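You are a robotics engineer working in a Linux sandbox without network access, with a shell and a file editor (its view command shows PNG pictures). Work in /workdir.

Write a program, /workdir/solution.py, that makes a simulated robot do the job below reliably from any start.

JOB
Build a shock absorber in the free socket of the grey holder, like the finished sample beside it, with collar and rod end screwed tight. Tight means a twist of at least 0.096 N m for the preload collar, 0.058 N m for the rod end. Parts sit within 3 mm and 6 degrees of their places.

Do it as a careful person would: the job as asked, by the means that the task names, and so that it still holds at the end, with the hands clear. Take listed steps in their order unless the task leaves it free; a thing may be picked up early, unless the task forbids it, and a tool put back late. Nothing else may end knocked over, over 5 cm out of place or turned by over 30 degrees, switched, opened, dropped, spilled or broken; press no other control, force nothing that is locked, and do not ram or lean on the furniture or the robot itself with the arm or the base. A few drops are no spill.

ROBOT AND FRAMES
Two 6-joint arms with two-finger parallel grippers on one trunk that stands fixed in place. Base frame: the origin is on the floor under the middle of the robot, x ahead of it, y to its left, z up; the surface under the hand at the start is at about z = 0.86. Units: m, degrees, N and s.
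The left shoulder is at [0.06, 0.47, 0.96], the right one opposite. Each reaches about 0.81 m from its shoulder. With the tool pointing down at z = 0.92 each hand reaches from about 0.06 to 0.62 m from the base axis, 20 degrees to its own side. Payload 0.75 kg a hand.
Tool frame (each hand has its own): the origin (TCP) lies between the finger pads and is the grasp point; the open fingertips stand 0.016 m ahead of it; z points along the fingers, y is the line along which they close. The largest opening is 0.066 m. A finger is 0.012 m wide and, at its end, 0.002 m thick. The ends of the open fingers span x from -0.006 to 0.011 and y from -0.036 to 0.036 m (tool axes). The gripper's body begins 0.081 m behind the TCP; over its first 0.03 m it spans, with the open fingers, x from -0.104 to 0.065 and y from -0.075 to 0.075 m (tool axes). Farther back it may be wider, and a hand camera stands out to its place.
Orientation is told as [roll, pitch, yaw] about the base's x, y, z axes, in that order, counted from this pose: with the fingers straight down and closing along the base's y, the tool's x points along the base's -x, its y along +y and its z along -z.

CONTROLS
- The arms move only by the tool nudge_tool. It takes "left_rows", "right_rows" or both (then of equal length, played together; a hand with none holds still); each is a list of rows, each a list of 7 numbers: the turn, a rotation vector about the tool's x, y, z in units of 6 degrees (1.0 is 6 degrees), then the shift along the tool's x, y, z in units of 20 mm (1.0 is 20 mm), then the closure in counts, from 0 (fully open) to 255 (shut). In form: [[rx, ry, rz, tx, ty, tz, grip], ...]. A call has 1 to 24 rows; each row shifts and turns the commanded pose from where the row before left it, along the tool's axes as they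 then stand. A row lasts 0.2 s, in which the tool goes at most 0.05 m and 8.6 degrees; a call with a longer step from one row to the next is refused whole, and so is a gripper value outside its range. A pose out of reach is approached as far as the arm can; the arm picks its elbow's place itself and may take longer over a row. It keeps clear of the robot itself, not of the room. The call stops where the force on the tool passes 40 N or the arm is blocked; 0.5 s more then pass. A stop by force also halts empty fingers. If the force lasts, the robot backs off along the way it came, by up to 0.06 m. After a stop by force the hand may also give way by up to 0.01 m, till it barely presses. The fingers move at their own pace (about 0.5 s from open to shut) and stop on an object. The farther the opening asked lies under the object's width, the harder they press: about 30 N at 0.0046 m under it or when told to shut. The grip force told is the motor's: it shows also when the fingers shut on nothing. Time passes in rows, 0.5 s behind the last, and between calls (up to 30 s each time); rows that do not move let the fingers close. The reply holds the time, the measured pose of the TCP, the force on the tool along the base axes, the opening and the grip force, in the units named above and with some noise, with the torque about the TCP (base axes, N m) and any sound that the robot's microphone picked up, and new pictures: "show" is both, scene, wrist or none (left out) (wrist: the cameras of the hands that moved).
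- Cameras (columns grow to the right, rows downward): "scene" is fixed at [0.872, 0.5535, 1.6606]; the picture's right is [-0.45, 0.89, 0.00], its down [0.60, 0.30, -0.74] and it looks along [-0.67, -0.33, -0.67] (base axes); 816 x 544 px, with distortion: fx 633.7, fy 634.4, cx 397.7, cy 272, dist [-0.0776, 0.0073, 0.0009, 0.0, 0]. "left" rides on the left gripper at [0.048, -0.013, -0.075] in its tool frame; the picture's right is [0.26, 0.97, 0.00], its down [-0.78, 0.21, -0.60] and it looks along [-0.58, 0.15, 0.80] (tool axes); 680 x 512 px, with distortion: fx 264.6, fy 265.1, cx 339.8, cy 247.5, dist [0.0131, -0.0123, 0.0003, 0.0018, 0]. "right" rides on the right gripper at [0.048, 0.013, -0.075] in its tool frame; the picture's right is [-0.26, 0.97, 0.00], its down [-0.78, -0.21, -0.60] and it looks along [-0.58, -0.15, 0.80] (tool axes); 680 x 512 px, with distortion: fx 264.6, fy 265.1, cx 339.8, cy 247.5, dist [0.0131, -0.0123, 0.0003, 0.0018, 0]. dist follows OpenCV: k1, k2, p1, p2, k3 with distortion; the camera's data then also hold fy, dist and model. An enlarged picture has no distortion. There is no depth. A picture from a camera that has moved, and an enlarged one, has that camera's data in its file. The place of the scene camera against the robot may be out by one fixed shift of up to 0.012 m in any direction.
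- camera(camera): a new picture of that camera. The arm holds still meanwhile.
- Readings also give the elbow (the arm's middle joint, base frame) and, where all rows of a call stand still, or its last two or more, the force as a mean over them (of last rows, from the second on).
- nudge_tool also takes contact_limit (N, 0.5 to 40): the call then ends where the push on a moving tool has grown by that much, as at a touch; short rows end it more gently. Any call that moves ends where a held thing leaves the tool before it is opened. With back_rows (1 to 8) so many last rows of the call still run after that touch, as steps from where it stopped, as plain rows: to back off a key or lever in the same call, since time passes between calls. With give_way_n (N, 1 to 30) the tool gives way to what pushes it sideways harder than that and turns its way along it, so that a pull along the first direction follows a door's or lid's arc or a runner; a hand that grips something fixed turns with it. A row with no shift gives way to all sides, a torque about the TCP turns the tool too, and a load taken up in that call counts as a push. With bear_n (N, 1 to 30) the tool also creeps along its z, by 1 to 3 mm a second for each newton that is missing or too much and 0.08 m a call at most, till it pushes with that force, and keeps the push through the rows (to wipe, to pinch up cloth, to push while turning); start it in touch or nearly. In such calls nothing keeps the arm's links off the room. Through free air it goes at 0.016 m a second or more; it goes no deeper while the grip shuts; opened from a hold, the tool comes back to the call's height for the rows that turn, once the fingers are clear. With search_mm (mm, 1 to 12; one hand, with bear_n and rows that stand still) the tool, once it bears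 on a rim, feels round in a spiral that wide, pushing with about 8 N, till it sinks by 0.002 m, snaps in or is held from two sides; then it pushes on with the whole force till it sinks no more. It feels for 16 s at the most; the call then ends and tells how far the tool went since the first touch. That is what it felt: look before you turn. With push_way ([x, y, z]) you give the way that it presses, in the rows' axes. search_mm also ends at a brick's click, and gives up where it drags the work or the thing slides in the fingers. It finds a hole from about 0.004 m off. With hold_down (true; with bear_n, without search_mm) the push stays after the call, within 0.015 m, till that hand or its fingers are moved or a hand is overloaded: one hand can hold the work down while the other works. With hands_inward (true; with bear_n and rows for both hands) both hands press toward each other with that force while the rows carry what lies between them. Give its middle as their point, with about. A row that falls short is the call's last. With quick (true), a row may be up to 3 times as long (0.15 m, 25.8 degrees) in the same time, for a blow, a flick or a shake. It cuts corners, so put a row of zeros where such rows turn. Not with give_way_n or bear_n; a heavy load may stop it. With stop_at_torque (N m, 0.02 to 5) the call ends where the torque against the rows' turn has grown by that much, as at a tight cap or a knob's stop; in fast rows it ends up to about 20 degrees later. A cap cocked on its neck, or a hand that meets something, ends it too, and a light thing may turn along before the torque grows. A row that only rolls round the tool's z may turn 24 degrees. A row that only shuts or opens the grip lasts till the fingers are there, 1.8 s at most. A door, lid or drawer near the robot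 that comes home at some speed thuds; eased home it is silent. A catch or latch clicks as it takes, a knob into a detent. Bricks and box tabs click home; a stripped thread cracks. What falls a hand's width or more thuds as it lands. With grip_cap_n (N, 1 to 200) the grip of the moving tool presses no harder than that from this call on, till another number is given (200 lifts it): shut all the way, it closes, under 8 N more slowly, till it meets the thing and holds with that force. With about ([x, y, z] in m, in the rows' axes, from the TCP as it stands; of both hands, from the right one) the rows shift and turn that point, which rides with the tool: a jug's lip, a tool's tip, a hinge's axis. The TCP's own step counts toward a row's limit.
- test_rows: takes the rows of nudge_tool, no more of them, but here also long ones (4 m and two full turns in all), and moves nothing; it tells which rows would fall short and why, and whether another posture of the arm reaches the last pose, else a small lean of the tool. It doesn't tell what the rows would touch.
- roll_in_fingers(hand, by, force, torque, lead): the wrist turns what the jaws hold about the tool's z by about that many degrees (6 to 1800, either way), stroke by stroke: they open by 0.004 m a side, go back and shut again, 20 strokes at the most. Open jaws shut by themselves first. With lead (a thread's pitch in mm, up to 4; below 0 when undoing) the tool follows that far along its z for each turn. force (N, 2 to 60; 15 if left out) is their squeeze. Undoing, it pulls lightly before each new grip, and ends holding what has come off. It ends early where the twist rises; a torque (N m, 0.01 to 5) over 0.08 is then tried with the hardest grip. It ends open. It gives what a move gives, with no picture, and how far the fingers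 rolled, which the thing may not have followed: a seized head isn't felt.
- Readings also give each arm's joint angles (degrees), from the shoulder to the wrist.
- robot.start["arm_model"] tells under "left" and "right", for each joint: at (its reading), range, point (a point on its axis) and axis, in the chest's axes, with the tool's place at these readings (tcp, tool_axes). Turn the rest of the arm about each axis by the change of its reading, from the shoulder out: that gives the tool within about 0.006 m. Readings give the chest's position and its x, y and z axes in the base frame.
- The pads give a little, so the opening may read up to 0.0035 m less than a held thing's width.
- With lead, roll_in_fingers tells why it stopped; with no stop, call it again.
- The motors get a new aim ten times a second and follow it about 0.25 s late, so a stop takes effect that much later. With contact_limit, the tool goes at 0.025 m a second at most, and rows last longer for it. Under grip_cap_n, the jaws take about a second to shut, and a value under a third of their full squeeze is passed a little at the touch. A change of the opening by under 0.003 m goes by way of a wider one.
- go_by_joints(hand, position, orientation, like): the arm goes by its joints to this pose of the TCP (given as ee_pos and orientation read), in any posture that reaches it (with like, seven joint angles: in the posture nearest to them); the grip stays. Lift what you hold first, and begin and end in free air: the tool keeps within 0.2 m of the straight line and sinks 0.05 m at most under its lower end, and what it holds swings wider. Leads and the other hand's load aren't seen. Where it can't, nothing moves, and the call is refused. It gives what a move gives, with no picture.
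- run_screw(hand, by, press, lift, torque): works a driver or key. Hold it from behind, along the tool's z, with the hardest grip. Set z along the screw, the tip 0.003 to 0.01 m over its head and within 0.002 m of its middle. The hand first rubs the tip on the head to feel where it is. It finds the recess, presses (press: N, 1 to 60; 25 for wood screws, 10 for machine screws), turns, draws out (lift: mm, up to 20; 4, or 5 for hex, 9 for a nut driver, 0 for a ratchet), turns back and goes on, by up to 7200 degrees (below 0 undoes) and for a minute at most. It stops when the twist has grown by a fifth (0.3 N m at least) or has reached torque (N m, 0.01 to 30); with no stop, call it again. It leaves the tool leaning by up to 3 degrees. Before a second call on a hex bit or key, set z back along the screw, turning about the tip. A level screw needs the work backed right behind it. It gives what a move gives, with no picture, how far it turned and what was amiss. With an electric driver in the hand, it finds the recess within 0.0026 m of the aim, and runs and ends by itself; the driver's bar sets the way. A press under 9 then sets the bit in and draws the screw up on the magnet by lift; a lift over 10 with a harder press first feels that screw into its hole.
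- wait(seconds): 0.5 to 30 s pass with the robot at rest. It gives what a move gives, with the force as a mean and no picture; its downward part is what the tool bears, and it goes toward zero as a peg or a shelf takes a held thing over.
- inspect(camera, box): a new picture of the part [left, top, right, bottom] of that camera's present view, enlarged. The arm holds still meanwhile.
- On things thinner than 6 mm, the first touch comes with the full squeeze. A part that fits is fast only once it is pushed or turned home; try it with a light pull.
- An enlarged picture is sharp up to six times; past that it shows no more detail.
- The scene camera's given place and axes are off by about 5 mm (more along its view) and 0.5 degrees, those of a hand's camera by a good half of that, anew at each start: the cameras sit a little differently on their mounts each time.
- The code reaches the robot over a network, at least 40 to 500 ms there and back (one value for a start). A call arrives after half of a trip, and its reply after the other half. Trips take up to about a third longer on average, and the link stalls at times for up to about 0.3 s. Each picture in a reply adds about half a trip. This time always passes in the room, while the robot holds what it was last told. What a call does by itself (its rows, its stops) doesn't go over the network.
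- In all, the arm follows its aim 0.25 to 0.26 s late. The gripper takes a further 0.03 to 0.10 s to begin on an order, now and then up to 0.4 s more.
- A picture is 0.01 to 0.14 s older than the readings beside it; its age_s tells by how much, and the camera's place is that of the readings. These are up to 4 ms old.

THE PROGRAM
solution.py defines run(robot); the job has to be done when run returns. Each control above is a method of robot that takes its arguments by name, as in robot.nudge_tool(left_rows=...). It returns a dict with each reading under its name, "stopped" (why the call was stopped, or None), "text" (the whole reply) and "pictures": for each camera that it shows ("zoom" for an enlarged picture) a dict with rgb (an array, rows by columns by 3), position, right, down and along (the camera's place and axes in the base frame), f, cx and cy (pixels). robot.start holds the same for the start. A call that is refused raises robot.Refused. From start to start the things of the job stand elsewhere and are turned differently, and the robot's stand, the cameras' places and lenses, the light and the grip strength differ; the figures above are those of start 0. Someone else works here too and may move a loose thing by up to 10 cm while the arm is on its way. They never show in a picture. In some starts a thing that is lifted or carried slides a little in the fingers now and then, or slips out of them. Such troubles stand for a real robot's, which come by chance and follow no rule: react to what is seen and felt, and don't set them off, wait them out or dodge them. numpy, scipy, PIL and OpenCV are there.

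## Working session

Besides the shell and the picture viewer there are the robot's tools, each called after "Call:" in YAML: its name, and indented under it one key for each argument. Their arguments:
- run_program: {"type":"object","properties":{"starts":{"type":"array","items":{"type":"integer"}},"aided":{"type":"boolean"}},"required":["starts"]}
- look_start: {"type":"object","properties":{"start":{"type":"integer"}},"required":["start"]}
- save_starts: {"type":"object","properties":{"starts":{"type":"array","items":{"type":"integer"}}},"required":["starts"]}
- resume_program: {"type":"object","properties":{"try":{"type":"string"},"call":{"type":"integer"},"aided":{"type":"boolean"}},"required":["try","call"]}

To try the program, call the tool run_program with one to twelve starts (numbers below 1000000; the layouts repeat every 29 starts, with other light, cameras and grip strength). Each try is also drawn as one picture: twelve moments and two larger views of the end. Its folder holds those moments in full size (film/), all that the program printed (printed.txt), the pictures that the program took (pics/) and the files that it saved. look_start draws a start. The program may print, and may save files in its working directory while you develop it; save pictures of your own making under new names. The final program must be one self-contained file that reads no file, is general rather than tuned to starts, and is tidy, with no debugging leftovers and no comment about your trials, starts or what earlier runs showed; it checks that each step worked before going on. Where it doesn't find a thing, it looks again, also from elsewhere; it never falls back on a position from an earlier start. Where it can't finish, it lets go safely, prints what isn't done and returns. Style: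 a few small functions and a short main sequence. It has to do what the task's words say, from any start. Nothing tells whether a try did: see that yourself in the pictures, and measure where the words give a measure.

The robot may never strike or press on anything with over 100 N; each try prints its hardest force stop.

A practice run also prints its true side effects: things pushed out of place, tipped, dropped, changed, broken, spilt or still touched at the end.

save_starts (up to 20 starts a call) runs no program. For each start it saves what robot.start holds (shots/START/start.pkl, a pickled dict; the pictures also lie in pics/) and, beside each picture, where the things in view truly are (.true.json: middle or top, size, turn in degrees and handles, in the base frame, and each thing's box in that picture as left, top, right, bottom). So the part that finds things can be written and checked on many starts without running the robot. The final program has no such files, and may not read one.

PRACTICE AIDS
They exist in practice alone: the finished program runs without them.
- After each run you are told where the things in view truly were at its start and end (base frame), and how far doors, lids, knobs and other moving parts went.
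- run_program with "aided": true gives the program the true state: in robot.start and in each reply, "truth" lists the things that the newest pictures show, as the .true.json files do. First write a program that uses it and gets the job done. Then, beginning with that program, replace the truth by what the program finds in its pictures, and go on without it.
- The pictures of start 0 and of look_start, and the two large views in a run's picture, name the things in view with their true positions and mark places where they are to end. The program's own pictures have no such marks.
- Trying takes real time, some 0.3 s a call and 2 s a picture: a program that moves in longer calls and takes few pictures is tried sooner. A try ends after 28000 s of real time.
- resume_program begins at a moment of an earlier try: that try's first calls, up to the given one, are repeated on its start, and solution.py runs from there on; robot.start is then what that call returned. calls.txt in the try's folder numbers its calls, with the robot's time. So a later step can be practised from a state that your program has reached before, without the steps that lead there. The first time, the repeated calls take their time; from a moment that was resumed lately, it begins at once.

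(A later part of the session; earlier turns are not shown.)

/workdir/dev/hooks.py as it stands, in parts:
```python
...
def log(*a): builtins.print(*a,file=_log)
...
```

```bash
cd /workdir; cat src/b_see.py src/d_arm.py src/e_plan.py
```

```text
# ---------------------------------------------------------------- pictures

GRID = 2.5
TINTS = np.array([[0.1, 0.1, 0.1], [1, -1, 0], [0, 1, -1]])  # log RGB to brightness, redness and yellowness


def camera_pose(picture):
    axes = Rotation.from_matrix(np.column_stack([picture[k] for k in ("right", "down", "along")]))
    return pose(1000 * np.asarray(picture["position"]), axes.as_rotvec(degrees=True))


class View:
    """An enlarged picture, its camera's pose in the work frame, and what blocks its sight."""

    def __init__(self, picture, camera, screens=()):
        self.rgb = cv2.GaussianBlur(picture["rgb"].astype(np.float32), (0, 0), 0.8)
        self.f, self.centre = picture["f"], np.array([picture["cx"], picture["cy"]])
        self.camera, self.screens = camera, list(screens)

    def pixels(self, points):
        seen = apply(inv(self.camera), points)
        return self.centre + self.f * seen[..., :2] / np.maximum(seen[..., 2:], 1)

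    def covers(self, uv, margin=4):
        return ((uv > margin) & (uv < np.array(self.rgb.shape[1::-1]) - 1 - margin)).all(-1)

    def edges(self, shape, T):
        """The shape's edges at pose T: pixels, normals, and how a twist of T moves them along these."""
        eye = inv(T) @ self.camera
        points, along = outline(shape, eye[:3, 3], moved(self.screens, inv(T)))
        uv = self.pixels(apply(T, points))
        normal = unit(self.pixels(apply(T, points + 0.01 * along)) - uv)[:, ::-1] * [1, -1]
        depth = apply(inv(eye), points)[:, 2:]
        pull = np.c_[self.f * normal, ((self.centre - uv) * normal).sum(1)] / depth @ eye[:3, :3].T
        keep = self.covers(uv)
        return uv[keep], normal[keep], np.c_[pull, np.radians(np.cross(points, pull))][keep]

    def offsets(self, uv, normal, reach):
        """How far along each normal the picture's nearest clear edge lies, and how clear it is."""
        steps = np.arange(-int(2 * reach) - 3, int(2 * reach) + 4) / 2
        probe = uv[:, None] + normal[:, None] * steps[:, None]
        sideways = normal[:, None, ::-1] * [1, -1]
        profile = np.mean([cv2.remap(self.rgb, (probe + k * sideways).astype(np.float32), None, cv2.INTER_CUBIC,
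                                     borderMode=cv2.BORDER_REPLICATE) for k in (-3, -1.5, 0, 1.5, 3)], 0)
        slope, steps = norm(profile[:, 2:] - profile[:, :-2], axis=2), steps[2:-2]
        a, b, c = slope[:, :-2], slope[:, 1:-1], slope[:, 2:]
        merit = np.where((b >= a) & (b > c) & (b > 2.5), np.sqrt(b) * np.exp(-(steps / reach) ** 2), 0)
        best = np.arange(len(uv)), merit.argmax(1)
        a, b, c = a[best], b[best], c[best]
        return steps[best[1]] + (a - c) / 4 / np.minimum(a - 2 * b + c, -1e-6), (merit[best] > 0) * np.minimum(b / 12, 1)

    def edge_maps(self, shrink):
        """For twelve directions, how much each pixel of the shrunk picture looks like an edge across it."""
        small = cv2.resize(16 * np.sqrt(self.rgb), None, fx=1 / shrink, fy=1 / shrink, interpolation=cv2.INTER_AREA)
        gx, gy = (cv2.Sobel(cv2.GaussianBlur(small, (0, 0), 0.7), -1, *d) / 8 for d in ((1, 0), (0, 1)))
        slopes = np.array([norm(gx * np.cos(a) + gy * np.sin(a), axis=2) for a in np.arange(12) * np.pi / 12])
        clear = np.maximum(slopes - 1.5 * np.roll(slopes, 6, 0), 0).astype(np.float32)
        return np.array([cv2.GaussianBlur(m / (m + 4), (0, 0), 1) for m in clear])


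Fit = namedtuple("Fit", "pose score doubt")


def scan(view, shape, guesses, radius, shrink=2):
    """The best of the guessed poses, and where it fits when shifted across the view by up to radius."""
    depth = apply(inv(view.camera), guesses[0][:3, 3])[2]
    reach, best = int(np.clip(radius * view.f / depth / shrink, 1, 150)), (-1, guesses[0], guesses[0])
    maps = np.pad(view.edge_maps(shrink), ((0, 0), (reach, reach), (reach, reach)))
    for T in guesses:
        uv, normal, pull = view.edges(shape, T)
        if len(uv) < 12:
            continue
        ways = np.round(np.arctan2(normal[:, 1], normal[:, 0]) * 12 / np.pi).astype(int) % 12
        votes = sum(maps[k, v:v + 2 * reach + 1, u:u + 2 * reach + 1]
                    for k, (u, v) in zip(ways, (uv / shrink).astype(int))) / (len(uv) + 10)
        if votes.max() > best[0]:
            shift = shrink * (np.array(np.unravel_index(votes.argmax(), votes.shape))[::-1] - reach)
            best = votes.max(), T, T @ pose(np.linalg.lstsq(pull[:, :3], normal @ shift, rcond=0.01)[0])
    return best[1:]


def fit(view, shape, expected, start, spread, reach=8):
    """Lays the shape's edges onto those in the view; spread tells how far from `expected` it may be."""
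    T, stiffness = start, np.diag(1 / np.asarray(spread, float))
    for reach in np.geomspace(reach, 1.5, 7):
        uv, normal, pull = view.edges(shape, T)
        if len(uv) < 12:
            return Fit(expected, 0, np.diag(spread) ** 2)
        offset, clear = view.offsets(uv, normal, reach)
        step, drift = np.zeros(6), twist(inv(expected) @ T)
        for softness in (1, 0.5, 0.25, 0.25):
            weight = clear / np.hypot(1, (pull @ step - offset) / (softness * reach)) / np.sqrt(reach)
            system = np.r_[pull * weight[:, None], stiffness]
            step = np.linalg.lstsq(system, np.r_[offset * weight, -stiffness @ drift], rcond=None)[0]
        T = T @ screw(step)
    near = abs(pull @ step - offset) < np.maximum(0.8, 0.16 * norm(pull[:, :3], axis=1))
    return Fit(T, np.mean(np.minimum(2 * clear, 1) * near), inv(system.T @ system))


def likely_places(view, part, bench):
    """The points of the bench's grid where the view shows a patch of the part's colour and size, best first."""
    def layer(image, z):
        return cv2.remap(image.astype(np.float32), view.pixels(bench + [0, 0, z]).astype(np.float32), None, cv2.INTER_LINEAR)

    def in_sight(points):
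        return view.covers(view.pixels(points)) & ~hidden(points, view.camera[:3, 3], view.screens)

    tint, probes = np.log(view.rgb + 12) @ TINTS.T, bench[::6, ::6].reshape(-1, 3)
    u, v = view.pixels(probes[in_sight(probes)]).astype(int).T
    tint -= np.median(tint[v, u], 0)
    share = tint @ part.tint / norm(part.tint) ** 2
    stray = norm(tint - share[..., None] * part.tint, axis=2) / (0.35 * norm(part.tint) * np.maximum(share, 0.5))
    alike = np.clip(share, 0, 1) * np.exp(-0.5 * (stray ** 2 + np.maximum(share - 1.5, 0) ** 2))
    bare = np.exp(-(norm(tint, axis=2) / 0.15) ** 2)
    layers = np.mean([layer(np.dstack([alike, bare]), z) for z in np.linspace(*part.band, 5)], 0)
    near, far = (cv2.GaussianBlur(layers, (0, 0), size / GRID) for size in (0.3 * part.width, 0.5 * part.width + 12))
    votes = (near[..., 0] - 1.3 * far[..., 0]) * far[..., 1] ** 0.7
    peaks = (votes == cv2.dilate(votes, np.ones((11, 11)))) & (votes > 0.04)
    places = bench[peaks][np.argsort(-votes[peaks])]
    return places[in_sight(places + [0, 0, np.mean(part.band)])]


# ---------------------------------------------------------------- arms

JOINTS = [0, 1, 3, 4, 5, 6]
SAG = np.array([0, 2.05, 1.5, 5, 3, 0])  # how far a joint gives under the hand, per metre of lever
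STICK = np.array([0.12, 0.65, 0.1, 0, 0, 0])  # how far friction lets a joint trail its command
FINGERS_DOWN = pose(turn=(0, 180, 0))
CORNER, FRONT_CORNER = np.array([(9.5, 0, 15.8), (-1.3, 0, 15.8)])  # of the fingertips, tool frame
OPEN, BENCH = 66, 860


def hand_pose(point, heading, lean):
    """The tool with its fingertips' lower corner at the point, leaning forward along the heading."""
    corner = CORNER if lean >= 0 else FRONT_CORNER
    return pose(point, (0, 0, heading)) @ pose(turn=(0, -lean, 0)) @ FINGERS_DOWN @ pose(-corner)


def heading_of(T):
    return np.degrees(np.arctan2(-T[0, 1], T[1, 1]))


def between(A, B, shift=25, turn=6):
    """Evenly spaced poses from A, which is left out, to B."""
    x = twist(inv(A) @ B)
    count = max(1, int(np.ceil(max(norm(x[:3]) / shift, norm(x[3:]) / turn))))
    return [A @ screw(x * (i + 1) / count) for i in range(count)]


def zoom_box(picture, camera, points, margin):
    """The part of a camera's picture that holds these points with a margin (mm) round them."""
    seen = apply(inv(camera), points)
    depth = np.maximum(seen[:, 2:], 20)
    uv = [picture["cx"], picture["cy"]] + picture["f"] * seen[:, :2] / depth
    size, pad = np.array(picture["rgb"].shape[1::-1]), margin * picture["f"] / depth
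    low, high = np.clip((uv - pad).min(0), 0, size), np.clip((uv + pad).max(0), 0, size)
    extent = size * np.clip(((high - low) / size).max(), 1 / 6, 1)
    corner = np.clip((low + high - extent) / 2, 0, size - extent)
    return [int(v) for v in (*corner, *(corner + extent))]


class Arm:
    """One arm: turns poses in the work frame into rows, and readings into poses in the work frame."""

    def __init__(self, robot, hand):
        start, model = robot.start, robot.start["arm_model"][hand]
        self.robot, self.hand, self.side = robot, hand, 1 if hand == "left" else -1
        chest = 1000 * np.array(start["chest position"])
        self.axes, self.pivots = unit(np.array(model["axis"])[JOINTS]), 1000 * np.array(model["point"])[JOINTS] + chest
        self.zero, self.range = np.array(model["at"])[JOINTS], np.array(model["range"])[JOINTS].T
        self.tool_zero = pose(1000 * np.array(model["tcp"]) + chest,
                              Rotation.from_matrix(np.transpose(model["tool_axes"])).as_rotvec(degrees=True))
        self.stand, self.offsets, self.mount, self.sightings = up(-BENCH), np.zeros(6), np.eye(4), []
        self.bias, self.way, self.grip, self.lens = np.zeros(6), np.zeros(6), OPEN, start["pictures"][hand]
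        self.read(start)
        self.told_camera = inv(self.reading) @ camera_pose(self.lens)
        self.command = self.forward(self.q + self.sag(self.q))[0]

    def forward(self, q):
        """The tool's pose in the base frame, and its twist per degree of each joint."""
        T, axes, pivots = np.eye(4), [], []
        for axis, pivot, angle in zip(self.axes, self.pivots, q - self.zero):
            axes.append(T[:3, :3] @ axis)
            pivots.append(apply(T, pivot))
            step = pose(turn=axis * angle)
            step[:3, 3] = pivot - apply(step, pivot)
            T = T @ step
        T = T @ self.tool_zero
        return T, np.c_[np.radians(np.cross(axes, T[:3, 3] - np.array(pivots))), axes].T

    def backward(self, T, q):
        for _ in range(25):
            now, jacobian = self.forward(q)
            error = np.r_[T[:3, 3] - now[:3, 3], twist(T @ inv(now))[3:]]
            step = np.linalg.solve(jacobian.T @ jacobian + 1e-4 * np.eye(6), jacobian.T @ error)
            q = q + step * min(1, 20 / (abs(step).max() + 1e-9))
            if abs(step).max() < 1e-3:
                break
        return q

    def sag(self, q):
        T, jacobian = self.forward(q)
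        weight = T[:3, :3] @ [-20, 0, -110]
        return SAG * (np.degrees(jacobian[2]) + np.cross(jacobian[3:].T, weight)[:, 2]) / 1000

    def tool(self, q=None):
        return self.stand @ self.forward((self.q if q is None else q) + self.offsets)[0]

    def joints(self, T, near):
        return self.backward(inv(self.stand) @ T, near + self.offsets) - self.offsets

    def read(self, reply):
        turn = Rotation.from_euler("xyz", reply[self.hand + "_orientation"], degrees=True).as_rotvec(degrees=True)
        self.reading = pose(1000 * np.array(reply[self.hand + "_ee_pos"]), turn) @ FINGERS_DOWN
        self.q = self.backward(self.reading, np.array(reply[self.hand + "_joint angles"])[JOINTS])
        self.opening, self.reply = 1000 * reply[self.hand + "_opening"], reply

    def lead(self, q):
        """How far the command has to lie beyond these joint angles for the arm to get there."""
        return self.sag(q) + self.bias + STICK * self.way

    def send(self, commands, grip=None, **options):
        """Plays commanded base-frame poses as rows."""
        self.grip = self.grip if grip is None else grip
        while commands:
            chain = [self.command]
            for T in commands:
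                chain += between(chain[-1], T, 48, 8.4)
            chain, commands = chain[:25], chain[25:]
            steps = [twist(inv(A) @ B) for A, B in zip(chain, chain[1:])]
            rows = [[*(x[3:] / 6), *(x[:3] / 20), max(255 * (1 - self.grip / 65.9), 0)] for x in steps]
            self.read(self.robot.nudge_tool(**{self.hand + "_rows": np.array(rows).tolist()}, **options))
            cut_short = self.reply["stopped"] or "out of reach" in self.reply["text"]
            self.command = self.forward(self.q + self.lead(self.q))[0] if cut_short else chain[-1]
            if self.reply["stopped"]:
                raise Trouble(self.reply["stopped"])

    def follow(self, path, grip=None, free=True):
        """Moves the tool through work-frame poses; a free move also teaches how far the joints fall short."""
        q, commands = self.q, []
        for T in path:
            q, last = self.joints(T, q), q
            self.way = np.where(abs(q - last) > 0.08, np.sign(q - last), self.way)
            commands.append(self.forward(q + self.lead(q))[0])
        self.send(commands, grip)
        if free:
            self.bias = np.clip(self.bias + 0.4 * np.clip(q - self.q, -1.5, 1.5), -2.5, 2.5)

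    def hold_on(self):
        """Makes the next move go on from the present command without a jump."""
        self.bias = np.clip(self.bias + self.backward(self.command, self.q) - self.q - self.lead(self.q), -2.5, 2.5)

    def move(self, T, stride, grip=None):
        self.follow(between(self.tool(), T, stride), grip)

    def edge(self, shift):
        """Shifts the tool by a few mm from its command; the level part goes by the joints that stick least."""
        q = self.backward(self.command, self.q)
        jacobian, ease = self.forward(q)[1], np.array([0, 0, 0.15, 1, 1, 0])
        level = self.stand[:3, :3] @ jacobian[:3] * ease * [[1], [1], [0.3]]
        step = ease * np.linalg.lstsq(np.r_[level, 0.2 * np.eye(6)], np.r_[shift[:2], np.zeros(7)], rcond=None)[0]
        step += np.linalg.solve(jacobian, np.r_[self.stand[2, :3] * shift[2], 0, 0, 0])
        if step[1] * self.way[1] < 0:
            step[1], self.way[1] = step[1] - 1.6 * STICK[1] * self.way[1], -self.way[1]
        goal = self.forward(q + np.clip(step, -5, 5))[0]
        self.send([goal @ up(0, 1), goal])  # the roll makes the arm heed a small step

    def settle(self, point, goal, within, height=np.inf, tries=8):
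        """Brings a point of the tool frame near a goal, sideways and in height; each step lands a little off."""
        for _ in range(tries):
            error = goal - apply(self.tool(), point)
            if norm(error[:2]) < within and abs(error[2]) < height:
                break
            self.edge(np.clip(0.7 * error * [1, 1, abs(error[2]) > height], -5, 5))

    def sink(self, point, goal, stride):
        """Lowers a point of the tool frame to a goal, keeping it over the goal; tells whether it got there."""
        lag = 0
        while lag < 16 and (lag < 3 or self.reply[self.hand + "_ft_force"][2] < 6):
            error = goal - apply(self.tool(), point)
            if error[2] > -0.8:
                return True
            step = max(error[2], -stride)
            self.edge(np.r_[np.clip(0.6 * error[:2], -1, 1), step])
            lag = max(lag - step - (goal - apply(self.tool(), point) - error)[2], 0)
        return False

    def set_grip(self, opening, force=200, rows=3):
        self.send([self.command] * rows, opening, grip_cap_n=force)

    def torque(self, waits=0):
        """The clockwise torque (N m) that the fingers put on an upright thing, as a mean over some waits."""
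        replies = [self.robot.wait(seconds=0.5) for _ in range(waits)] or [self.reply]
        moment = np.mean([reply[self.hand + "_moment"] for reply in replies], 0)
        return moment @ self.reading[:3, 2] / self.reading[2, 2]  # the last joint has the least friction

    def swing(self, T):
        """A free move by the joints to a base-frame pose, which also makes the command known again."""
        angles = Rotation.from_matrix((T @ FINGERS_DOWN)[:3, :3]).as_euler("xyz", degrees=True)
        self.read(self.robot.go_by_joints(hand=self.hand, position=(T[:3, 3] / 1000).tolist(), orientation=angles.tolist(),
                                          like=list(self.robot.start[self.hand + "_joint angles"])))
        self.command, self.bias = T, np.zeros(6)

    def look(self, points, margin, screens=()):
        """A view from the hand's camera, enlarged round these work-frame points."""
        tool = self.tool()
        box = zoom_box(self.lens, tool @ self.mount @ self.told_camera, np.reshape(points, (-1, 3)), margin)
        picture = self.robot.inspect(camera=self.hand, box=box)["pictures"]["zoom"]
        camera = tool @ self.mount @ inv(self.reading) @ camera_pose(picture)
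        return View(picture, camera, [*moved(fingers(self.opening), tool), *screens])

    def find_mount(self):
        """Measures from the open fingers how the camera sits on the hand."""
        tool, shape = self.tool(), fingers(self.opening)
        view = self.look(apply(tool, [(0, y, z) for y in (-35, 35) for z in (16, -12)]), 12)
        view.screens = []
        starts = [scan(view, shape, [tool @ pose((x, 0, z)) for x in range(-8, 9, 4)], 14)[1] for z in range(-21, 22, 3)]
        found = max((fit(view, shape, tool, T, [6, 6, 8, 0.2, 0.2, 0.2]) for T in starts), key=lambda f: f.score)
        return found._replace(pose=inv(found.pose) @ tool @ self.mount)

    def measure(self, shape, guesses, ends, radius, spread, screens, enough):
        """Looks for a shape near the guessed poses, and farther off if it fits badly there."""
        best = None
        for radius, spread in ((radius, spread), (radius + 10, np.multiply(spread, [4, 4, 3, 2, 2, 1]))):
            view = self.look(apply(guesses[0], ends), 17 + radius, screens)
            found = fit(view, shape, *scan(view, shape, guesses, radius), spread)
            best = found if best is None or found.score > best.score + 0.05 else best
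            if best.score > enough:
                break
        return best

    def see(self, part, guesses, radius, spread, screens=(), enough=0.55):
        turned = [T @ up(0, yaw) for T in guesses for yaw in part.yaws]
        spread = np.maximum(spread, [0, 0, 3, 3, 3, 0]) if part.tilt else spread
        ends = apply(part.lie, [part.foot * UP, part.height * UP])
        return self.measure(part.shape, turned, ends, radius, spread, screens, enough)

    def sight(self, radius, screens=()):
        """Looks at the holder to learn where the hand truly is; tells whether it was there."""
        view = self.look([(x, y, z) for x in (-30, 30) for y, z in ((-100, 0), (30, 0), (-72, 140))], 5 + radius / 2, screens)
        ray, doubt = unit(view.camera[:3, 3] - [0, 0, 40]), radius / 20
        guesses = [up(40) @ pose(ray * nearer * doubt, ray * roll * doubt) @ up(-40)
                   for roll in (0, -2, 2, -4, 4) for nearer in (0, -12, 12)]
        found = fit(view, HOLDER, np.eye(4), scan(view, HOLDER, guesses, radius, 3)[1], [30] * 3 + [5] * 3, 12)
        if found.score > 0.5:
            self.learn(inv(found.pose) @ self.tool(), found.doubt)
        return found.score > 0.5

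    def learn(self, tool, doubt):
        """Takes in where the tool was seen to be, and refits the joints' offsets and the arm's stand."""
        weight = np.linalg.cholesky(inv(doubt + np.diag([0.5, 0.5, 0.5, 0.2, 0.2, 0.2]) ** 2)).T
        self.sightings.append((self.q, inv(tool), weight))
        usual = np.array([0.5, 0.4, 0.4, 2, 1.5, 2.5, 200, 200, 4, 0.4, 0.4, 3])
        upright = pose([*inv(self.stand)[:2, 3], BENCH])

        def errors(x):
            stand = inv(upright @ screw(x[6:]))
            seen = [w @ twist(stand @ self.forward(q + x[:6])[0] @ back) for q, back, w in self.sightings]
            return np.r_[np.ravel(seen), x / usual]

        x = least_squares(errors, np.r_[self.offsets, np.zeros(6)], method="lm").x
        x = least_squares(errors, x, loss="soft_l1", x_scale=usual, max_nfev=10).x
        self.offsets, self.stand = x[:6], inv(upright @ screw(x[6:]))
        local = np.diag([1.2, 1.2, 1.2, 0.35, 0.35, 0.35]) ** 2
        self.stand = screw(local @ inv(local + doubt) @ twist(tool @ inv(self.tool()))) @ self.stand


# ---------------------------------------------------------------- keeping clear

def hand_points(opening):
    """Points all over the hand in the tool frame: fingers, rail, both camera housings and wrist."""
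    points = [(x, side * (opening / 2 + y), 15.8 - back)
              for back in range(0, 91, 10) for side in (1, -1) for y in (0, min(2 + 0.4 * back, 30))
              for x in (-2 - 0.33 * back, 3, 35 if 55 < back < 85 else 10 + 0.2 * back)]
    points += [(x, y, z) for x in (-35, 0, 35) for y in range(-75, 76, 15) for z in (-81, -96, -111)]
    points += [(x, y, z) for x in (-104, -80, -55, 50, 65) for y in range(-30, 31, 15) for z in (-70, -90, -111)]
    return np.r_[points, *(ring(45, z, 12) for z in (-130, -160, -190))]


def gap(points, posts):
    """The least distance of these points from upright posts, each given as x, y, radius and height."""
    x, y, radius, height = np.transpose(posts)[:, :, None]
    aside, above = np.hypot(points[:, 0] - x, points[:, 1] - y) - radius, points[:, 2] - height
    return np.where((aside > 0) & (above > 0), np.hypot(aside, above), np.maximum(aside, above)).min()


def room(arm, T, points, posts):
    """The margin (mm) of a tool pose to the posts and the bench, to the arm's reach and to a straight wrist."""
    tool, placed = inv(arm.stand) @ T, apply(T, points)
    wrist = apply(tool, [0, 0, -200]) - arm.pivots[1]
    slope = np.arcsin(wrist[2] / norm(wrist)) - np.arccos(min(norm(wrist) / 606, 1))
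    out = unit(wrist * [1, 1, 0])
    bend = tool[:3, 2] @ (np.sin(slope) * out - np.cos(slope) * UP) + 0.35 * abs(tool[:3, 2] @ np.cross(UP, out))
    return min(gap(placed, posts), placed[points[:, 2] < -50, 2].min(),
               602 - norm(wrist), norm(wrist[:2]) - 130, 90 * (bend - 0.24))


def outward(arm, point):
    """The heading from the arm's shoulder to a point."""
    x, y, _ = point - apply(arm.stand, arm.pivots[1])
    return np.degrees(np.arctan2(y, x))


def ahead(heading):
    return apply(up(0, heading), [1, 0, 0])


def glide(A, B, stride=30):
    """Tool poses from A to B on which the wrist goes straight and the hand turns by way of facing ahead."""
    wrists, turn = apply(A, [0, 0, -200]), heading_of(B) - heading_of(A)
    shift, tilt = apply(B, [0, 0, -200]) - wrists, twist(inv(A) @ up(0, -turn) @ B)[3:]
    count = int(max(norm(shift) / stride, norm((B - A)[:3, 3]) / stride, (abs(turn) + norm(tilt)) / 7)) + 1
    level = pose(-wrists) @ A @ up(-200)
    return [pose(wrists + t * shift, (0, 0, t * turn)) @ level @ pose(turn=t * tilt) @ up(200)
            for t in np.arange(1, count + 1) / count]


def route(arm, start, goal, posts, points):
    """The shortest way that keeps clear of the posts: out and up, across, down and in."""
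    ends = [(T, room(arm, T, points, posts)) for T in (start, goal)]

    def lack(A, B):
        return max(0, *(min(25, *(margin + 0.2 * norm((T - end)[:3, 3]) for end, margin in ends)) - room(arm, T, points, posts)
                        for T in glide(A, B, 15)))

    def exits(T):
        back = unit(T[:3, 2] * [1, 1, 0])
        shifts = {(max(height - T[2, 3], 0), distance) for height in (0, 80, 120, 160, 200, 250) for distance in (0, 50, 110)}
        turns = [pose(rise * UP - distance * back) @ T for rise, distance in shifts]
        return [(A, lack(T, A), norm((A - T)[:3, 3])) for A in turns]

    choices = [(A, B, max(a, b), near + far + norm((A - B)[:3, 3])) for A, a, near in exits(start) for B, b, far in exits(goal)]
    best = np.inf, None, None, None
    for A, B, worst, length in sorted(choices, key=lambda c: 30 * c[2] + c[3]):
        if 30 * worst + length >= best[0]:
            break
        worst = max(worst, lack(A, B))
        best = min(best, (30 * worst + length, worst, A, B), key=lambda entry: entry[0])
    _, worst, A, B = best
    if worst > 14:
        raise Trouble(f"the {arm.hand} hand has no clear way")
    return glide(start, A) + glide(A, B) + glide(B, goal)
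```

```bash
cd /workdir; cat dev/hooks.py dev/dropper.py dev/only_body.py dev/lib.py dev/tr.py dev/mk.py; cp -r src dev/src_038
```

```text
import pickle,os,time,sys,types,builtins,functools,traceback
_m=types.ModuleType('devtypes'); sys.modules['devtypes']=_m; _m.Piece=Piece; Piece.__module__='devtypes'
_log=open('log.txt','w',buffering=1)
def log(*a): builtins.print(*a,file=_log)
np.set_printoptions(suppress=True,linewidth=220,precision=1)
_fit=fit; _N=[0]
def draw(view,shape,T):
    im=np.clip(view.rgb,0,255).astype(np.uint8)[...,::-1].copy()
    for u in view.edges(shape,T)[0]: cv2.circle(im,tuple(np.round(u*16).astype(int)),14,(0,255,0),-1,cv2.LINE_AA,4)
    return im
class Tagged(list): pass
_fallen=fallen
def fallen(part,tilt=91):
    f=_fallen(part,tilt); s=Tagged(f.shape); s.tag=f'{part.name.split()[-1]}@{tilt}'; return f._replace(shape=s)
def label(shape):
    for k,v in globals().items():
        if v is shape and k.isupper(): return k
    if getattr(shape,'tag',0): return shape.tag
    return 'BUILD' if len(shape)>=len(BODY) and shape[0].planes.shape==BODY[0].planes.shape and np.allclose(shape[0].planes,BODY[0].planes) else 'FINGERS'
def fit(view,shape,expected,start,spread,reach=8):
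    f=_fit(view,shape,expected,start,spread,reach); _N[0]+=1
    who=next((fr.name for fr in traceback.extract_stack()[::-1] if fr.name not in('fit','measure','see','g')),'')
    log(f'  fit{_N[0]:03d} {who} {label(shape)} {f.score:.2f} off',twist(inv(expected)@f.pose),'at',f.pose[:3,3])
    cv2.imwrite(f'fit{_N[0]:03d}.jpg',draw(view,shape,f.pose))
    pickle.dump(dict(shape=[tuple(p) for p in shape] if label(shape) in('BUILD','FINGERS') or '@' in label(shape) else None,label=label(shape),who=who,pose=f.pose,expected=expected,start=start,spread=spread,score=f.score,views=[pack(view)]),open(f'fit{_N[0]:03d}.pkl','wb'))
    return f
def pack(v): return dict(png=cv2.imencode('.png',v.picture['rgb'])[1],f=v.f,cx=v.centre[0],cy=v.centre[1],camera=v.camera,screens=[tuple(p) for p in v.screens],**getattr(v,'info',{}))
_init=View.__init__
def _keep(s,picture,*a): _init(s,picture,*a); s.picture=picture
View.__init__=_keep
_look=Arm.look
def _look2(s,*a):
    v=_look(s,*a); v.info=dict(tool=s.tool(),opening=s.opening,hand=s.hand,mount=s.mount,q=s.q); return v
Arm.look=_look2
def state(arm):
    o=arm.reply;h=arm.hand
    return f"{h[0]} n={arm.robot.n} t={o['t']:.0f} corner {apply(arm.tool(),CORNER)} F {o[h+'_ft_force']} open {arm.opening:.1f} q {arm.q.round().astype(int)}"
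def spy(owner,name,show):
    f=owner[name] if isinstance(owner,dict) else getattr(owner,name)
    def g(*a,**k):
        try: r=f(*a,**k)
        except Trouble as e:
            if not getattr(e,'told',0): e.told=1; log('!! TROUBLE in',name,':',e); builtins.print('trouble:',str(e)[:90])
            raise
        s=show(r,*a,**k)
        if s is not None: log(name,s)
        return r
    owner.__setitem__(name,g) if isinstance(owner,dict) else setattr(owner,name,g)
G=globals()
def _lp(r,view,part,area):
    if not hasattr(view,'saved'): view.saved=1; pickle.dump(dict(views=[pack(view)]),open(f'wide{_N[0]:03d}.pkl','wb'))
    return part.name+' '+str(r[:4,:2].round().astype(int).tolist())
spy(G,'likely_places',_lp)
spy(G,'plan_way',lambda w,b,p,fm,*a:f"--- {p.name} tilt {fm.tilt} {w.arm.hand} lean {w.lean} take {w.take:.0f} put {w.put:.0f} margin {w.margin:.0f} score {w.score:.0f} {[twist(T)[[0,1,5]] for T in a]}")
spy(G,'plan_strokes',lambda r,*a:f"{r[0].hand} {r[1:]}")
spy(G,'route',lambda r,arm,s,g,posts,pts:f"{len(r)} rows least room {min(room(arm,T,pts,posts) for T in r):.0f} ends {room(arm,s,pts,posts):.0f} {room(arm,g,pts,posts):.0f}")
spy(Screwing,'stroke',lambda r,s,start,end:f"{start:.0f}>{s.heading:.0f} {'STUCK' if r>s.part.torque else ''} {r:.2f} tq [0, {s.last_tq:.2f}] idle {s.idle_torque():.2f} off {apply(s.arm.tool(),CORNER)-apply(s.at(s.heading),CORNER)}")
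_idle=Screwing.idle_torque
def _idle2(s): s.last_tq=s.arm.torque() if s.arm.grip==0 else s.last_tq; return _idle(s)
Screwing.idle_torque=_idle2
spy(Screwing,'look',lambda r,s:f"h {s.heading:.0f} z {s.where[2,3]:.1f} lag {(s.eye_heading()-s.heading+20)%90-20:.0f} axis {apply(s.bench.axis,(s.where[2,3]+s.hold)*UP)-(s.where[2,3]+s.hold)*UP} tilt {norm(twist(s.bench.axis)[3:5]):.1f}")
spy(Screwing,'tighten',lambda *a,**k:None)
spy(Carry,'lower',lambda r,*a:str(r))
spy(Arm,'torque',lambda r,arm,waits=0:f"mean {r:.2f} open {arm.opening:.1f} grip {arm.reply[arm.hand+'_grip_force']}" if waits else None)
spy(Arm,'sink',lambda r,arm,p,g,s:f"{r} err {apply(arm.tool(),p)-g} "+state(arm))
spy(Arm,'settle',lambda r,arm,p,g,w,*a,**k:f"err {apply(arm.tool(),p)-g}" if w!=2 else None)
spy(Arm,'send',lambda *a,**k:None)
spy(Arm,'learn',lambda r,arm,*a:f"{arm.hand} offsets {arm.offsets} origin {twist(inv(arm.stand))}")
spy(Bench,'travel',lambda r,b,arm,g,*a,**k:f"err {(arm.tool()-g)[:3,3]} "+state(arm))
spy(Bench,'seated',lambda r,b,arm,p,h:f"{p.name} {twist(r)}")
spy(Carry,'check',lambda r,c,*a:f"held {twist(c.held)} open {c.arm.opening:.1f}")
for n in('find','set_in','set_down','pick'): spy(Carry,n,lambda *a,**k:None)
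for n in('find_holder','calibrate'): spy(Bench,n,lambda *a,**k:None)
for n in('bring','straighten'): spy(G,n,lambda *a,**k:None)
class Counted:
    def __init__(s,r): s.r=r; s.n=0; s.start=r.start; s.Refused=r.Refused
    def __getattr__(s,k):
        f=getattr(s.r,k)
        def g(**kw):
            try: o=f(**kw)
            except s.Refused as e: log('!! REFUSED',k,e); builtins.print('refused',k); raise
            s.n+=1
            extra=[l for l in o.get('text','').splitlines() if not any(l.startswith(x+':') for x in o)]
            if k!='inspect' and (extra or o.get('stopped')) and k!='wait': log('   >>',s.n,k,o.get('stopped'),extra)
            return o
        return g
def save(bench,name):
    r=bench.robot
    d=dict(job={k:v for k,v in vars(bench).items() if k not in('robot','arms','carry','tried','forms')},arms=[{k:v for k,v in vars(a).items() if k!='robot'} for a in bench.arms],start=r.start,n=r.n,N=_N[0])
    pickle.dump(d,open(f'{name}.pkl','wb')); log('== saved',name,'at call',r.n,'real %.0f'%(time.time()-_T0),'cpu %.0f'%time.process_time())
def restore(robot,path):
    d=pickle.load(open(path,'rb')); robot.start=d['start']; robot.n=d['n']; _N[0]=d['N']; b=Bench.__new__(Bench); vars(b).update(d['job']); b.robot=robot; b.arms=[]; b.carry=None; b.tried=[]; b.forms={p.name:p for p in PARTS}; b.mishap=False
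    for v in d['arms']: a=Arm.__new__(Arm); vars(a).update(v); a.robot=robot; b.arms.append(a)
    return b
_T0=time.time(); _mount=mount
def mount(bench,part):
    save(bench,'before_'+part.name.split()[-1]); _mount(bench,part)
_run=run
def run(robot): _run(Counted(robot)); log('== end real %.0f'%(time.time()-_T0),'cpu %.0f'%time.process_time())
import random
_chk=Carry.check; _gone=set()
def _drop(s,*a):
    name=s.part.name
    if name not in _gone:
        _gone.add(name); rnd=random.Random(str(s.source.round(1))); arm=s.arm; r=rnd.uniform(4,12); t=rnd.uniform(0,360)
        arm.move(pose(r*ahead(t)-rnd.uniform(0,8)*UP)@arm.tool(),10)
        arm.send([arm.command@pose((0,rnd.uniform(-4,4),0))],arm.opening+8); arm.grip=0
        log('!! DROPPED',name); raise Trouble('test drop')
    return _chk(s,*a)
Carry.check=_drop
_m2=mount
def mount(bench,part):
    if part is not PARTS[0]: raise Trouble('end of test')
    _m2(bench,part)
import glob,pickle,json,sys,time
for f in sorted(glob.glob('/workdir/src/[a-y]_*.py')): exec(compile(open(f).read(),f,'exec'))
np.set_printoptions(suppress=True,linewidth=220,precision=2)
from mont import mont
def draw(view,items,k=1,raw=None):
    im=np.clip(view.rgb if raw is None else raw,0,255).astype(np.uint8)[...,::-1].copy()
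    if k!=1: im=cv2.resize(im,None,fx=k,fy=k,interpolation=cv2.INTER_CUBIC)
    for (shape,T),col in zip(items,[(0,255,0),(255,0,255),(255,255,0),(0,0,255)]*3):
        for u in view.edges(shape,T)[0]: cv2.circle(im,tuple(np.round(((u+.5)*k-.5)*16).astype(int)),16,col,-1,cv2.LINE_AA,4)
    return im
def tool_pose(o,h):
    T=pose(1000*np.array(o[h+'_ee_pos'])); T[:3,:3]=Rotation.from_euler('xyz',o[h+'_orientation'],degrees=True).as_matrix()@np.diag([-1.,1,-1]); return T
def pic(png):
    j=json.load(open(png[:-4]+'.json')); j['rgb']=cv2.imread(png)[...,::-1].copy(); return j
def zooms(run): return sorted(glob.glob(f'/workdir/runs/{run}/pics/*_zoom.png'))
def load_fit(path):
    d=pickle.load(open(path,'rb')); vs=[]
    for v in d['views']:
        raw=cv2.imdecode(v['png'],1); V=View(dict(rgb=raw,f=v['f'],cx=v['cx'],cy=v['cy']),v['camera'],[Piece(*p) for p in v['screens']]); V.raw=raw; V.info=v; vs.append(V)
    d['views']=vs; return d
def crop(view,shape,T,pad=25,size=420,dots=True):
    uv=view.pixels(apply(T,np.concatenate([p.edges[:,0] for p in shape]))); c=(uv.min(0)+uv.max(0))/2; r=(uv.max(0)-uv.min(0)).max()/2+pad; k=size/(2*r)
    M=np.array([[k,0,size/2-k*c[0]],[0,k,size/2-k*c[1]]]); im=cv2.warpAffine(np.clip(255*(view.raw/255.)**.7,0,255).astype(np.uint8)[...,::-1].copy(),M,(size,size),flags=cv2.INTER_CUBIC)
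    if dots:
        for u in view.edges(shape,T)[0]: cv2.circle(im,tuple(np.round((M@np.r_[u,1])*16).astype(int)),20,(0,255,0),-1,cv2.LINE_AA,4)
    return im[::-1,::-1].copy()
import sys,re
run=sys.argv[1]; part=sys.argv[2]; n=int(sys.argv[3]) if len(sys.argv)>3 else 60; skip=int(sys.argv[4]) if len(sys.argv)>4 else 0
L=open(f'/workdir/runs/{run}/log.txt').read().splitlines()
i=next(k for k,l in enumerate(L) if 'DROPPED' in l and part in l); out=[]; plans=[]
for l in L[i:]:
    if l.startswith('plan_way'): plans.append(l); continue
    if plans: out.append(plans[0][:120]+f' (+{len(plans)-1})'); plans=[]
    if l.startswith(('route','learn','likely','   >>','settle')) or ' sight ' in l: continue
    m=re.match(r'\s+fit\d+ spot \S+ (\S+)',l)
    if m and float(m[1])<0.42: continue
    out.append(re.sub(r' +',' ',l)[:135])
print('\n'.join(out[skip:skip+n]))
import glob,sys
src=''.join(open(f).read() for f in sorted(glob.glob('/workdir/src/[a-y]_*.py')))
for t in sys.argv[1:]: src+='\n\n'+open(t).read()
open('/workdir/solution.py','w').write(src); compile(src,'solution.py','exec'); print(len(src.splitlines()),'lines')
```

```bash
cd /workdir; cat dev/sc.py; python3 - <<'E'
import glob,re,collections
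S=collections.defaultdict(list)
for f in glob.glob('/workdir/runs/03[04]_*/log.txt'):
    for l in open(f):
        m=re.match(r'\s+fit\d+ (spot|survey) (\S+) (\S+)',l)
        if m: S[m[2]].append(float(m[3]))
for k,v in S.items(): print(k,len(v),sorted(v))
E
python3 dev/tr.py 038_start180 body 30; grep -n "spot BODY" runs/038_start180/log.txt | head -20
```

```text
import sys,re,glob,collections,numpy as np
S=collections.defaultdict(list)
for pat in sys.argv[1:]:
    for f in sorted(glob.glob(f'/workdir/runs/{pat}/log.txt')):
        for l in open(f):
            m=re.match(r'\s+fit(\d+) (\S+) (\S+) ([\d.]+)',l)
            if m: S[m[2],m[3]].append((float(m[4]),f.split('/')[-2].split('start')[1]+':'+m[1]))
for k in sorted(S):
    v=sorted(S[k]); print(k[0].ljust(11),k[1].ljust(8),len(v),'med %.2f'%v[len(v)//2][0],'low',' '.join(f'{a:.2f}@{b}' for a,b in v[:5]))
BODY 13 [0.65, 0.67, 0.71, 0.72, 0.72, 0.73, 0.73, 0.73, 0.73, 0.73, 0.73, 0.76, 0.77]
COLLAR 15 [0.58, 0.58, 0.6, 0.62, 0.63, 0.63, 0.64, 0.65, 0.66, 0.68, 0.68, 0.68, 0.68, 0.7, 0.8]
STOP 16 [0.51, 0.75, 0.76, 0.77, 0.78, 0.79, 0.79, 0.79, 0.8, 0.8, 0.8, 0.82, 0.84, 0.84, 0.84, 0.86]
SPRING 16 [0.53, 0.55, 0.57, 0.58, 0.59, 0.6, 0.65, 0.65, 0.66, 0.67, 0.68, 0.69, 0.7, 0.7, 0.72, 0.72]
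CUP 23 [0.07, 0.08, 0.16, 0.21, 0.22, 0.31, 0.53, 0.58, 0.6, 0.6, 0.61, 0.61, 0.62, 0.62, 0.62, 0.63, 0.63, 0.63, 0.65, 0.66, 0.66, 0.67, 0.7]
ROD_END 17 [0.62, 0.62, 0.62, 0.64, 0.64, 0.66, 0.67, 0.67, 0.68, 0.68, 0.69, 0.69, 0.72, 0.73, 0.73, 0.73, 0.76]
!! DROPPED shock body
!! TROUBLE in pick : test drop
travel err [-0.8 -0.2 -2.4] r n=77 t=115 corner [-234.3 -188.8 288.9] F [-0.9, -4.7, -3.8] open 66.0 q [ 80 -11 86 -26 97 68]
 fit061 spot BODY 0.47 off [15.7 28.4 1.4 -0.1 0.2 1.4] at [-8.4 68.6 1.4]
 fit075 spot body@99 0.53 off [34.8 -1.8 2. 0.6 -2. -0.3] at [ 37.9 110.7 2. ]
 fit078 spot body@107 0.49 off [30.2 -3.1 2.2 2.6 -0.9 -2. ] at [27.6 96.4 2.2]
84:  fit042 spot BODY 0.75 off [ 7.9  8.1 -1.6  0.2 -0.1  1.3] at [-49.6  88.6  -1.6]
129:  fit059 spot BODY 0.15 off [28.9 -7.9  0.6 -0.   0.  -0.6] at [  56.5 -317.5    0.6]
130:  fit060 spot BODY 0.12 off [ 1.9  8.3  0.6 -0.   0.  -1.8] at [-95.   35.8   0.6]
131:  fit061 spot BODY 0.47 off [15.7 28.4  1.4 -0.1  0.2  1.4] at [-8.4 68.6  1.4]
```

```bash
cd /workdir/dev; python3 show.py 038_start180:61,75,78; grep -n "spot\|likely" ../runs/038_start180/log.txt | sed -n 1,60p | cut -c1-150; cat show.py
```

```text
37:likely_places shock spring [[415, -80], [408, 45], [445, -302]]
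83:likely_places shock body [[-58, 81], [32, -300], [-98, 26], [70, -227]]
84:  fit042 spot BODY 0.75 off [ 7.9  8.1 -1.6  0.2 -0.1  1.3] at [-49.6  88.6  -1.6]
85:likely_places preload collar [[-100, -44], [107, -155], [-65, 86]]
86:  fit043 spot COLLAR 0.65 off [-1.9 -0.1 -0.4 -0.  -0.  -0.1] at [-102.   -44.5   -0.4]
87:likely_places bump stop [[-43, -199]]
88:  fit044 spot STOP 0.78 off [ 0.2  0.2  0.9 -0.  -0.  -0.7] at [ -42.6 -199.3    0.9]
89:likely_places shock spring [[17, 90], [87, -317]]
90:  fit045 spot SPRING 0.74 off [ 8.5  7.1 -0.5  0.  -0.2 -1.3] at [25.9 97.5 -0.5]
91:likely_places spring cup [[18, 163], [-40, 101], [102, -380], [205, -267]]
92:  fit046 spot CUP 0.22 off [ 2.  -2.5  0.5  0.  -0.  -0.3] at [ 19.5 160.5   0.5]
93:  fit047 spot CUP 0.05 off [-1.1 -4.6 -0.  -0.   0.   0.1] at [-216.6 -466.4   -0. ]
94:  fit048 spot CUP 0.21 off [ 4.   3.9 -0.  -0.  -0.  -0.6] at [ -51.2 -140.6   -0. ]
95:likely_places rod end [[-53, -139], [85, -275], [127, -285], [-28, 13]]
96:  fit049 spot ROD_END 0.73 off [ 1.4  3.9  0.6 -0.1  0.1 -8.5] at [ -48.6 -139.8    0.6]
102:likely_places spring cup [[-170, 153], [72, -272], [14, 69], [-44, 86]]
103:  fit051 spot CUP 0.24 off [ 0. -3.  0. -0. -0. -0.] at [-170.3  149.5    0. ]
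104:  fit052 spot CUP 0.23 off [ 1.3  3.  -0.1 -0.   0.   0.5] at [15.5 72.5 -0.1]
105:  fit053 spot CUP 0.11 off [-5.3  5.2  0.1  0.  -0.  -0.2] at [-185.   340.     0.1]
111:likely_places spring cup [[-173, 147], [205, -295], [100, -377], [205, -265]]
112:  fit055 spot CUP 0.70 off [-1.9  4.9 -0.3 -0.   0.  -0.8] at [-174.8  152.3   -0.3]
128:likely_places shock body [[-60, 95], [32, -300], [-95, 27], [-33, 47]]
129:  fit059 spot BODY 0.15 off [28.9 -7.9  0.6 -0.   0.  -0.6] at [  56.5 -317.5    0.6]
130:  fit060 spot BODY 0.12 off [ 1.9  8.3  0.6 -0.   0.  -1.8] at [-95.   35.8   0.6]
131:  fit061 spot BODY 0.47 off [15.7 28.4  1.4 -0.1  0.2  1.4] at [-8.4 68.6  1.4]
132:likely_places shock body [[-25, 137], [77, -313], [-58, 55], [-3, 75]]
133:  fit062 spot body@67 0.35 off [ 4.  -1.1  0.1  3.  -0.7  0.2] at [-23.  140.7   0.1]
134:  fit063 spot body@67 0.24 off [ 8.6  1.7  1.   0.7 -1.4  0. ] at [  71.5 -319.4    1. ]
135:  fit064 spot body@67 0.15 off [ 9.4 -1.9 -0.9  0.6 -2.2 -0.9] at [-67.4  54.2  -0.9]
136:likely_places shock body [[-20, 142], [82, -315], [-53, 57], [2, 80]]
137:  fit065 spot body@75 0.27 off [ 5.3  0.2  3.1 -1.5 -0.3 -0.5] at [-23.1 137.8   3.1]
138:  fit066 spot body@75 0.16 off [ 9.3 -7.3  0.5  2.3 -1.3  2.6] at [-63.7  62.    0.5]
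139:  fit067 spot body@75 0.32 off [ 3.7 26.3 11.6  0.  -1.6 -2.8] at [ 17.3 101.6  11.6]
140:likely_places shock body [[-15, 150], [90, -318], [-50, 62], [10, 85]]
141:  fit068 spot body@83 0.34 off [ 5.4 -0.5  4.3  4.  -3.   1.3] at [-12.5 154.4   4.3]
142:  fit069 spot body@83 0.27 off [-16.    2.9   1.3   1.3   1.4   1.3] at [-45.   77.6   1.3]
143:  fit070 spot body@83 0.26 off [-12.4   1.1   0.3   1.8   2.9   1.9] at [-2.6 82.7  0.3]
144:likely_places shock body [[-10, 155], [95, -320], [-45, 67], [15, 90]]
145:  fit071 spot body@91 0.31 off [ 7.9  1.6  0.7 -2.2 -0.6 -0.6] at [-12.5 147.1   0.7]
146:  fit072 spot body@91 0.35 off [-25.    0.2   4.6   1.2   3.4  -0.6] at [ 34.2 105.4   4.6]
147:  fit073 spot body@91 0.09 off [-9.5  7.2 -2.  -0.   0.8  2.3] at [-110.8  -46.    -2. ]
148:likely_places shock body [[-13, 152], [92, -318], [-45, 65], [12, 87]]
149:  fit074 spot body@99 0.37 off [19.6  2.8  2.8 11.3 -3.3  1.2] at [ -4.6 170.3   2.8]
150:  fit075 spot body@99 0.53 off [34.8 -1.8  2.   0.6 -2.  -0.3] at [ 37.9 110.7   2. ]
151:likely_places shock body [[-20, 142], [82, -315], [-53, 57], [2, 80]]
152:  fit076 spot body@107 0.40 off [24.9  4.6  1.8 11.  -2.7 -3.8] at [-10.7 165.7   1.8]
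153:  fit077 spot body@107 0.32 off [21.8  3.8  1.8 -0.1 -3.3 -0.7] at [-32.8  66.7   1.8]
154:  fit078 spot body@107 0.49 off [30.2 -3.1  2.2  2.6 -0.9 -2. ] at [27.6 96.4  2.2]
155:likely_places shock body [[-28, 135], [72, -313], [-60, 52], [-5, 72]]
156:  fit079 spot body@115 0.29 off [2.2 1.2 1.2 1.5 2.8 3.3] at [-27.5 137.3   1.2]
157:  fit080 spot body@115 0.22 off [  8.1 -12.5   0.1   0.4   0.8   2. ] at [  64.7 -325.6    0.1]
158:  fit081 spot body@115 0.31 off [-1.9  3.8  0.8 -1.6 -0.4  3.7] at [-63.2  55.5   0.8]
from lib import *
ims=[]
for a in sys.argv[1:]:
    r,ns=a.split(':')
    for n in ns.split(','):
        d=load_fit(glob.glob(f'/workdir/runs/*start{r}/fit{int(n):03d}.pkl')[-1] if '_' not in r else f'/workdir/runs/{r}/fit{int(n):03d}.pkl'); sh=[Piece(*p) for p in d['shape']] if d['shape'] else globals()[d['label']]
        im=crop(d['views'][0],sh,d['pose'],pad=60); cv2.putText(im,f"{r}:{n} {d['who']} {d['score']:.2f}",(5,20),0,0.6,(0,0,255),2); ims.append(im)
mont(ims,'/workdir/view/a.png',min(4,len(ims)),420)
```

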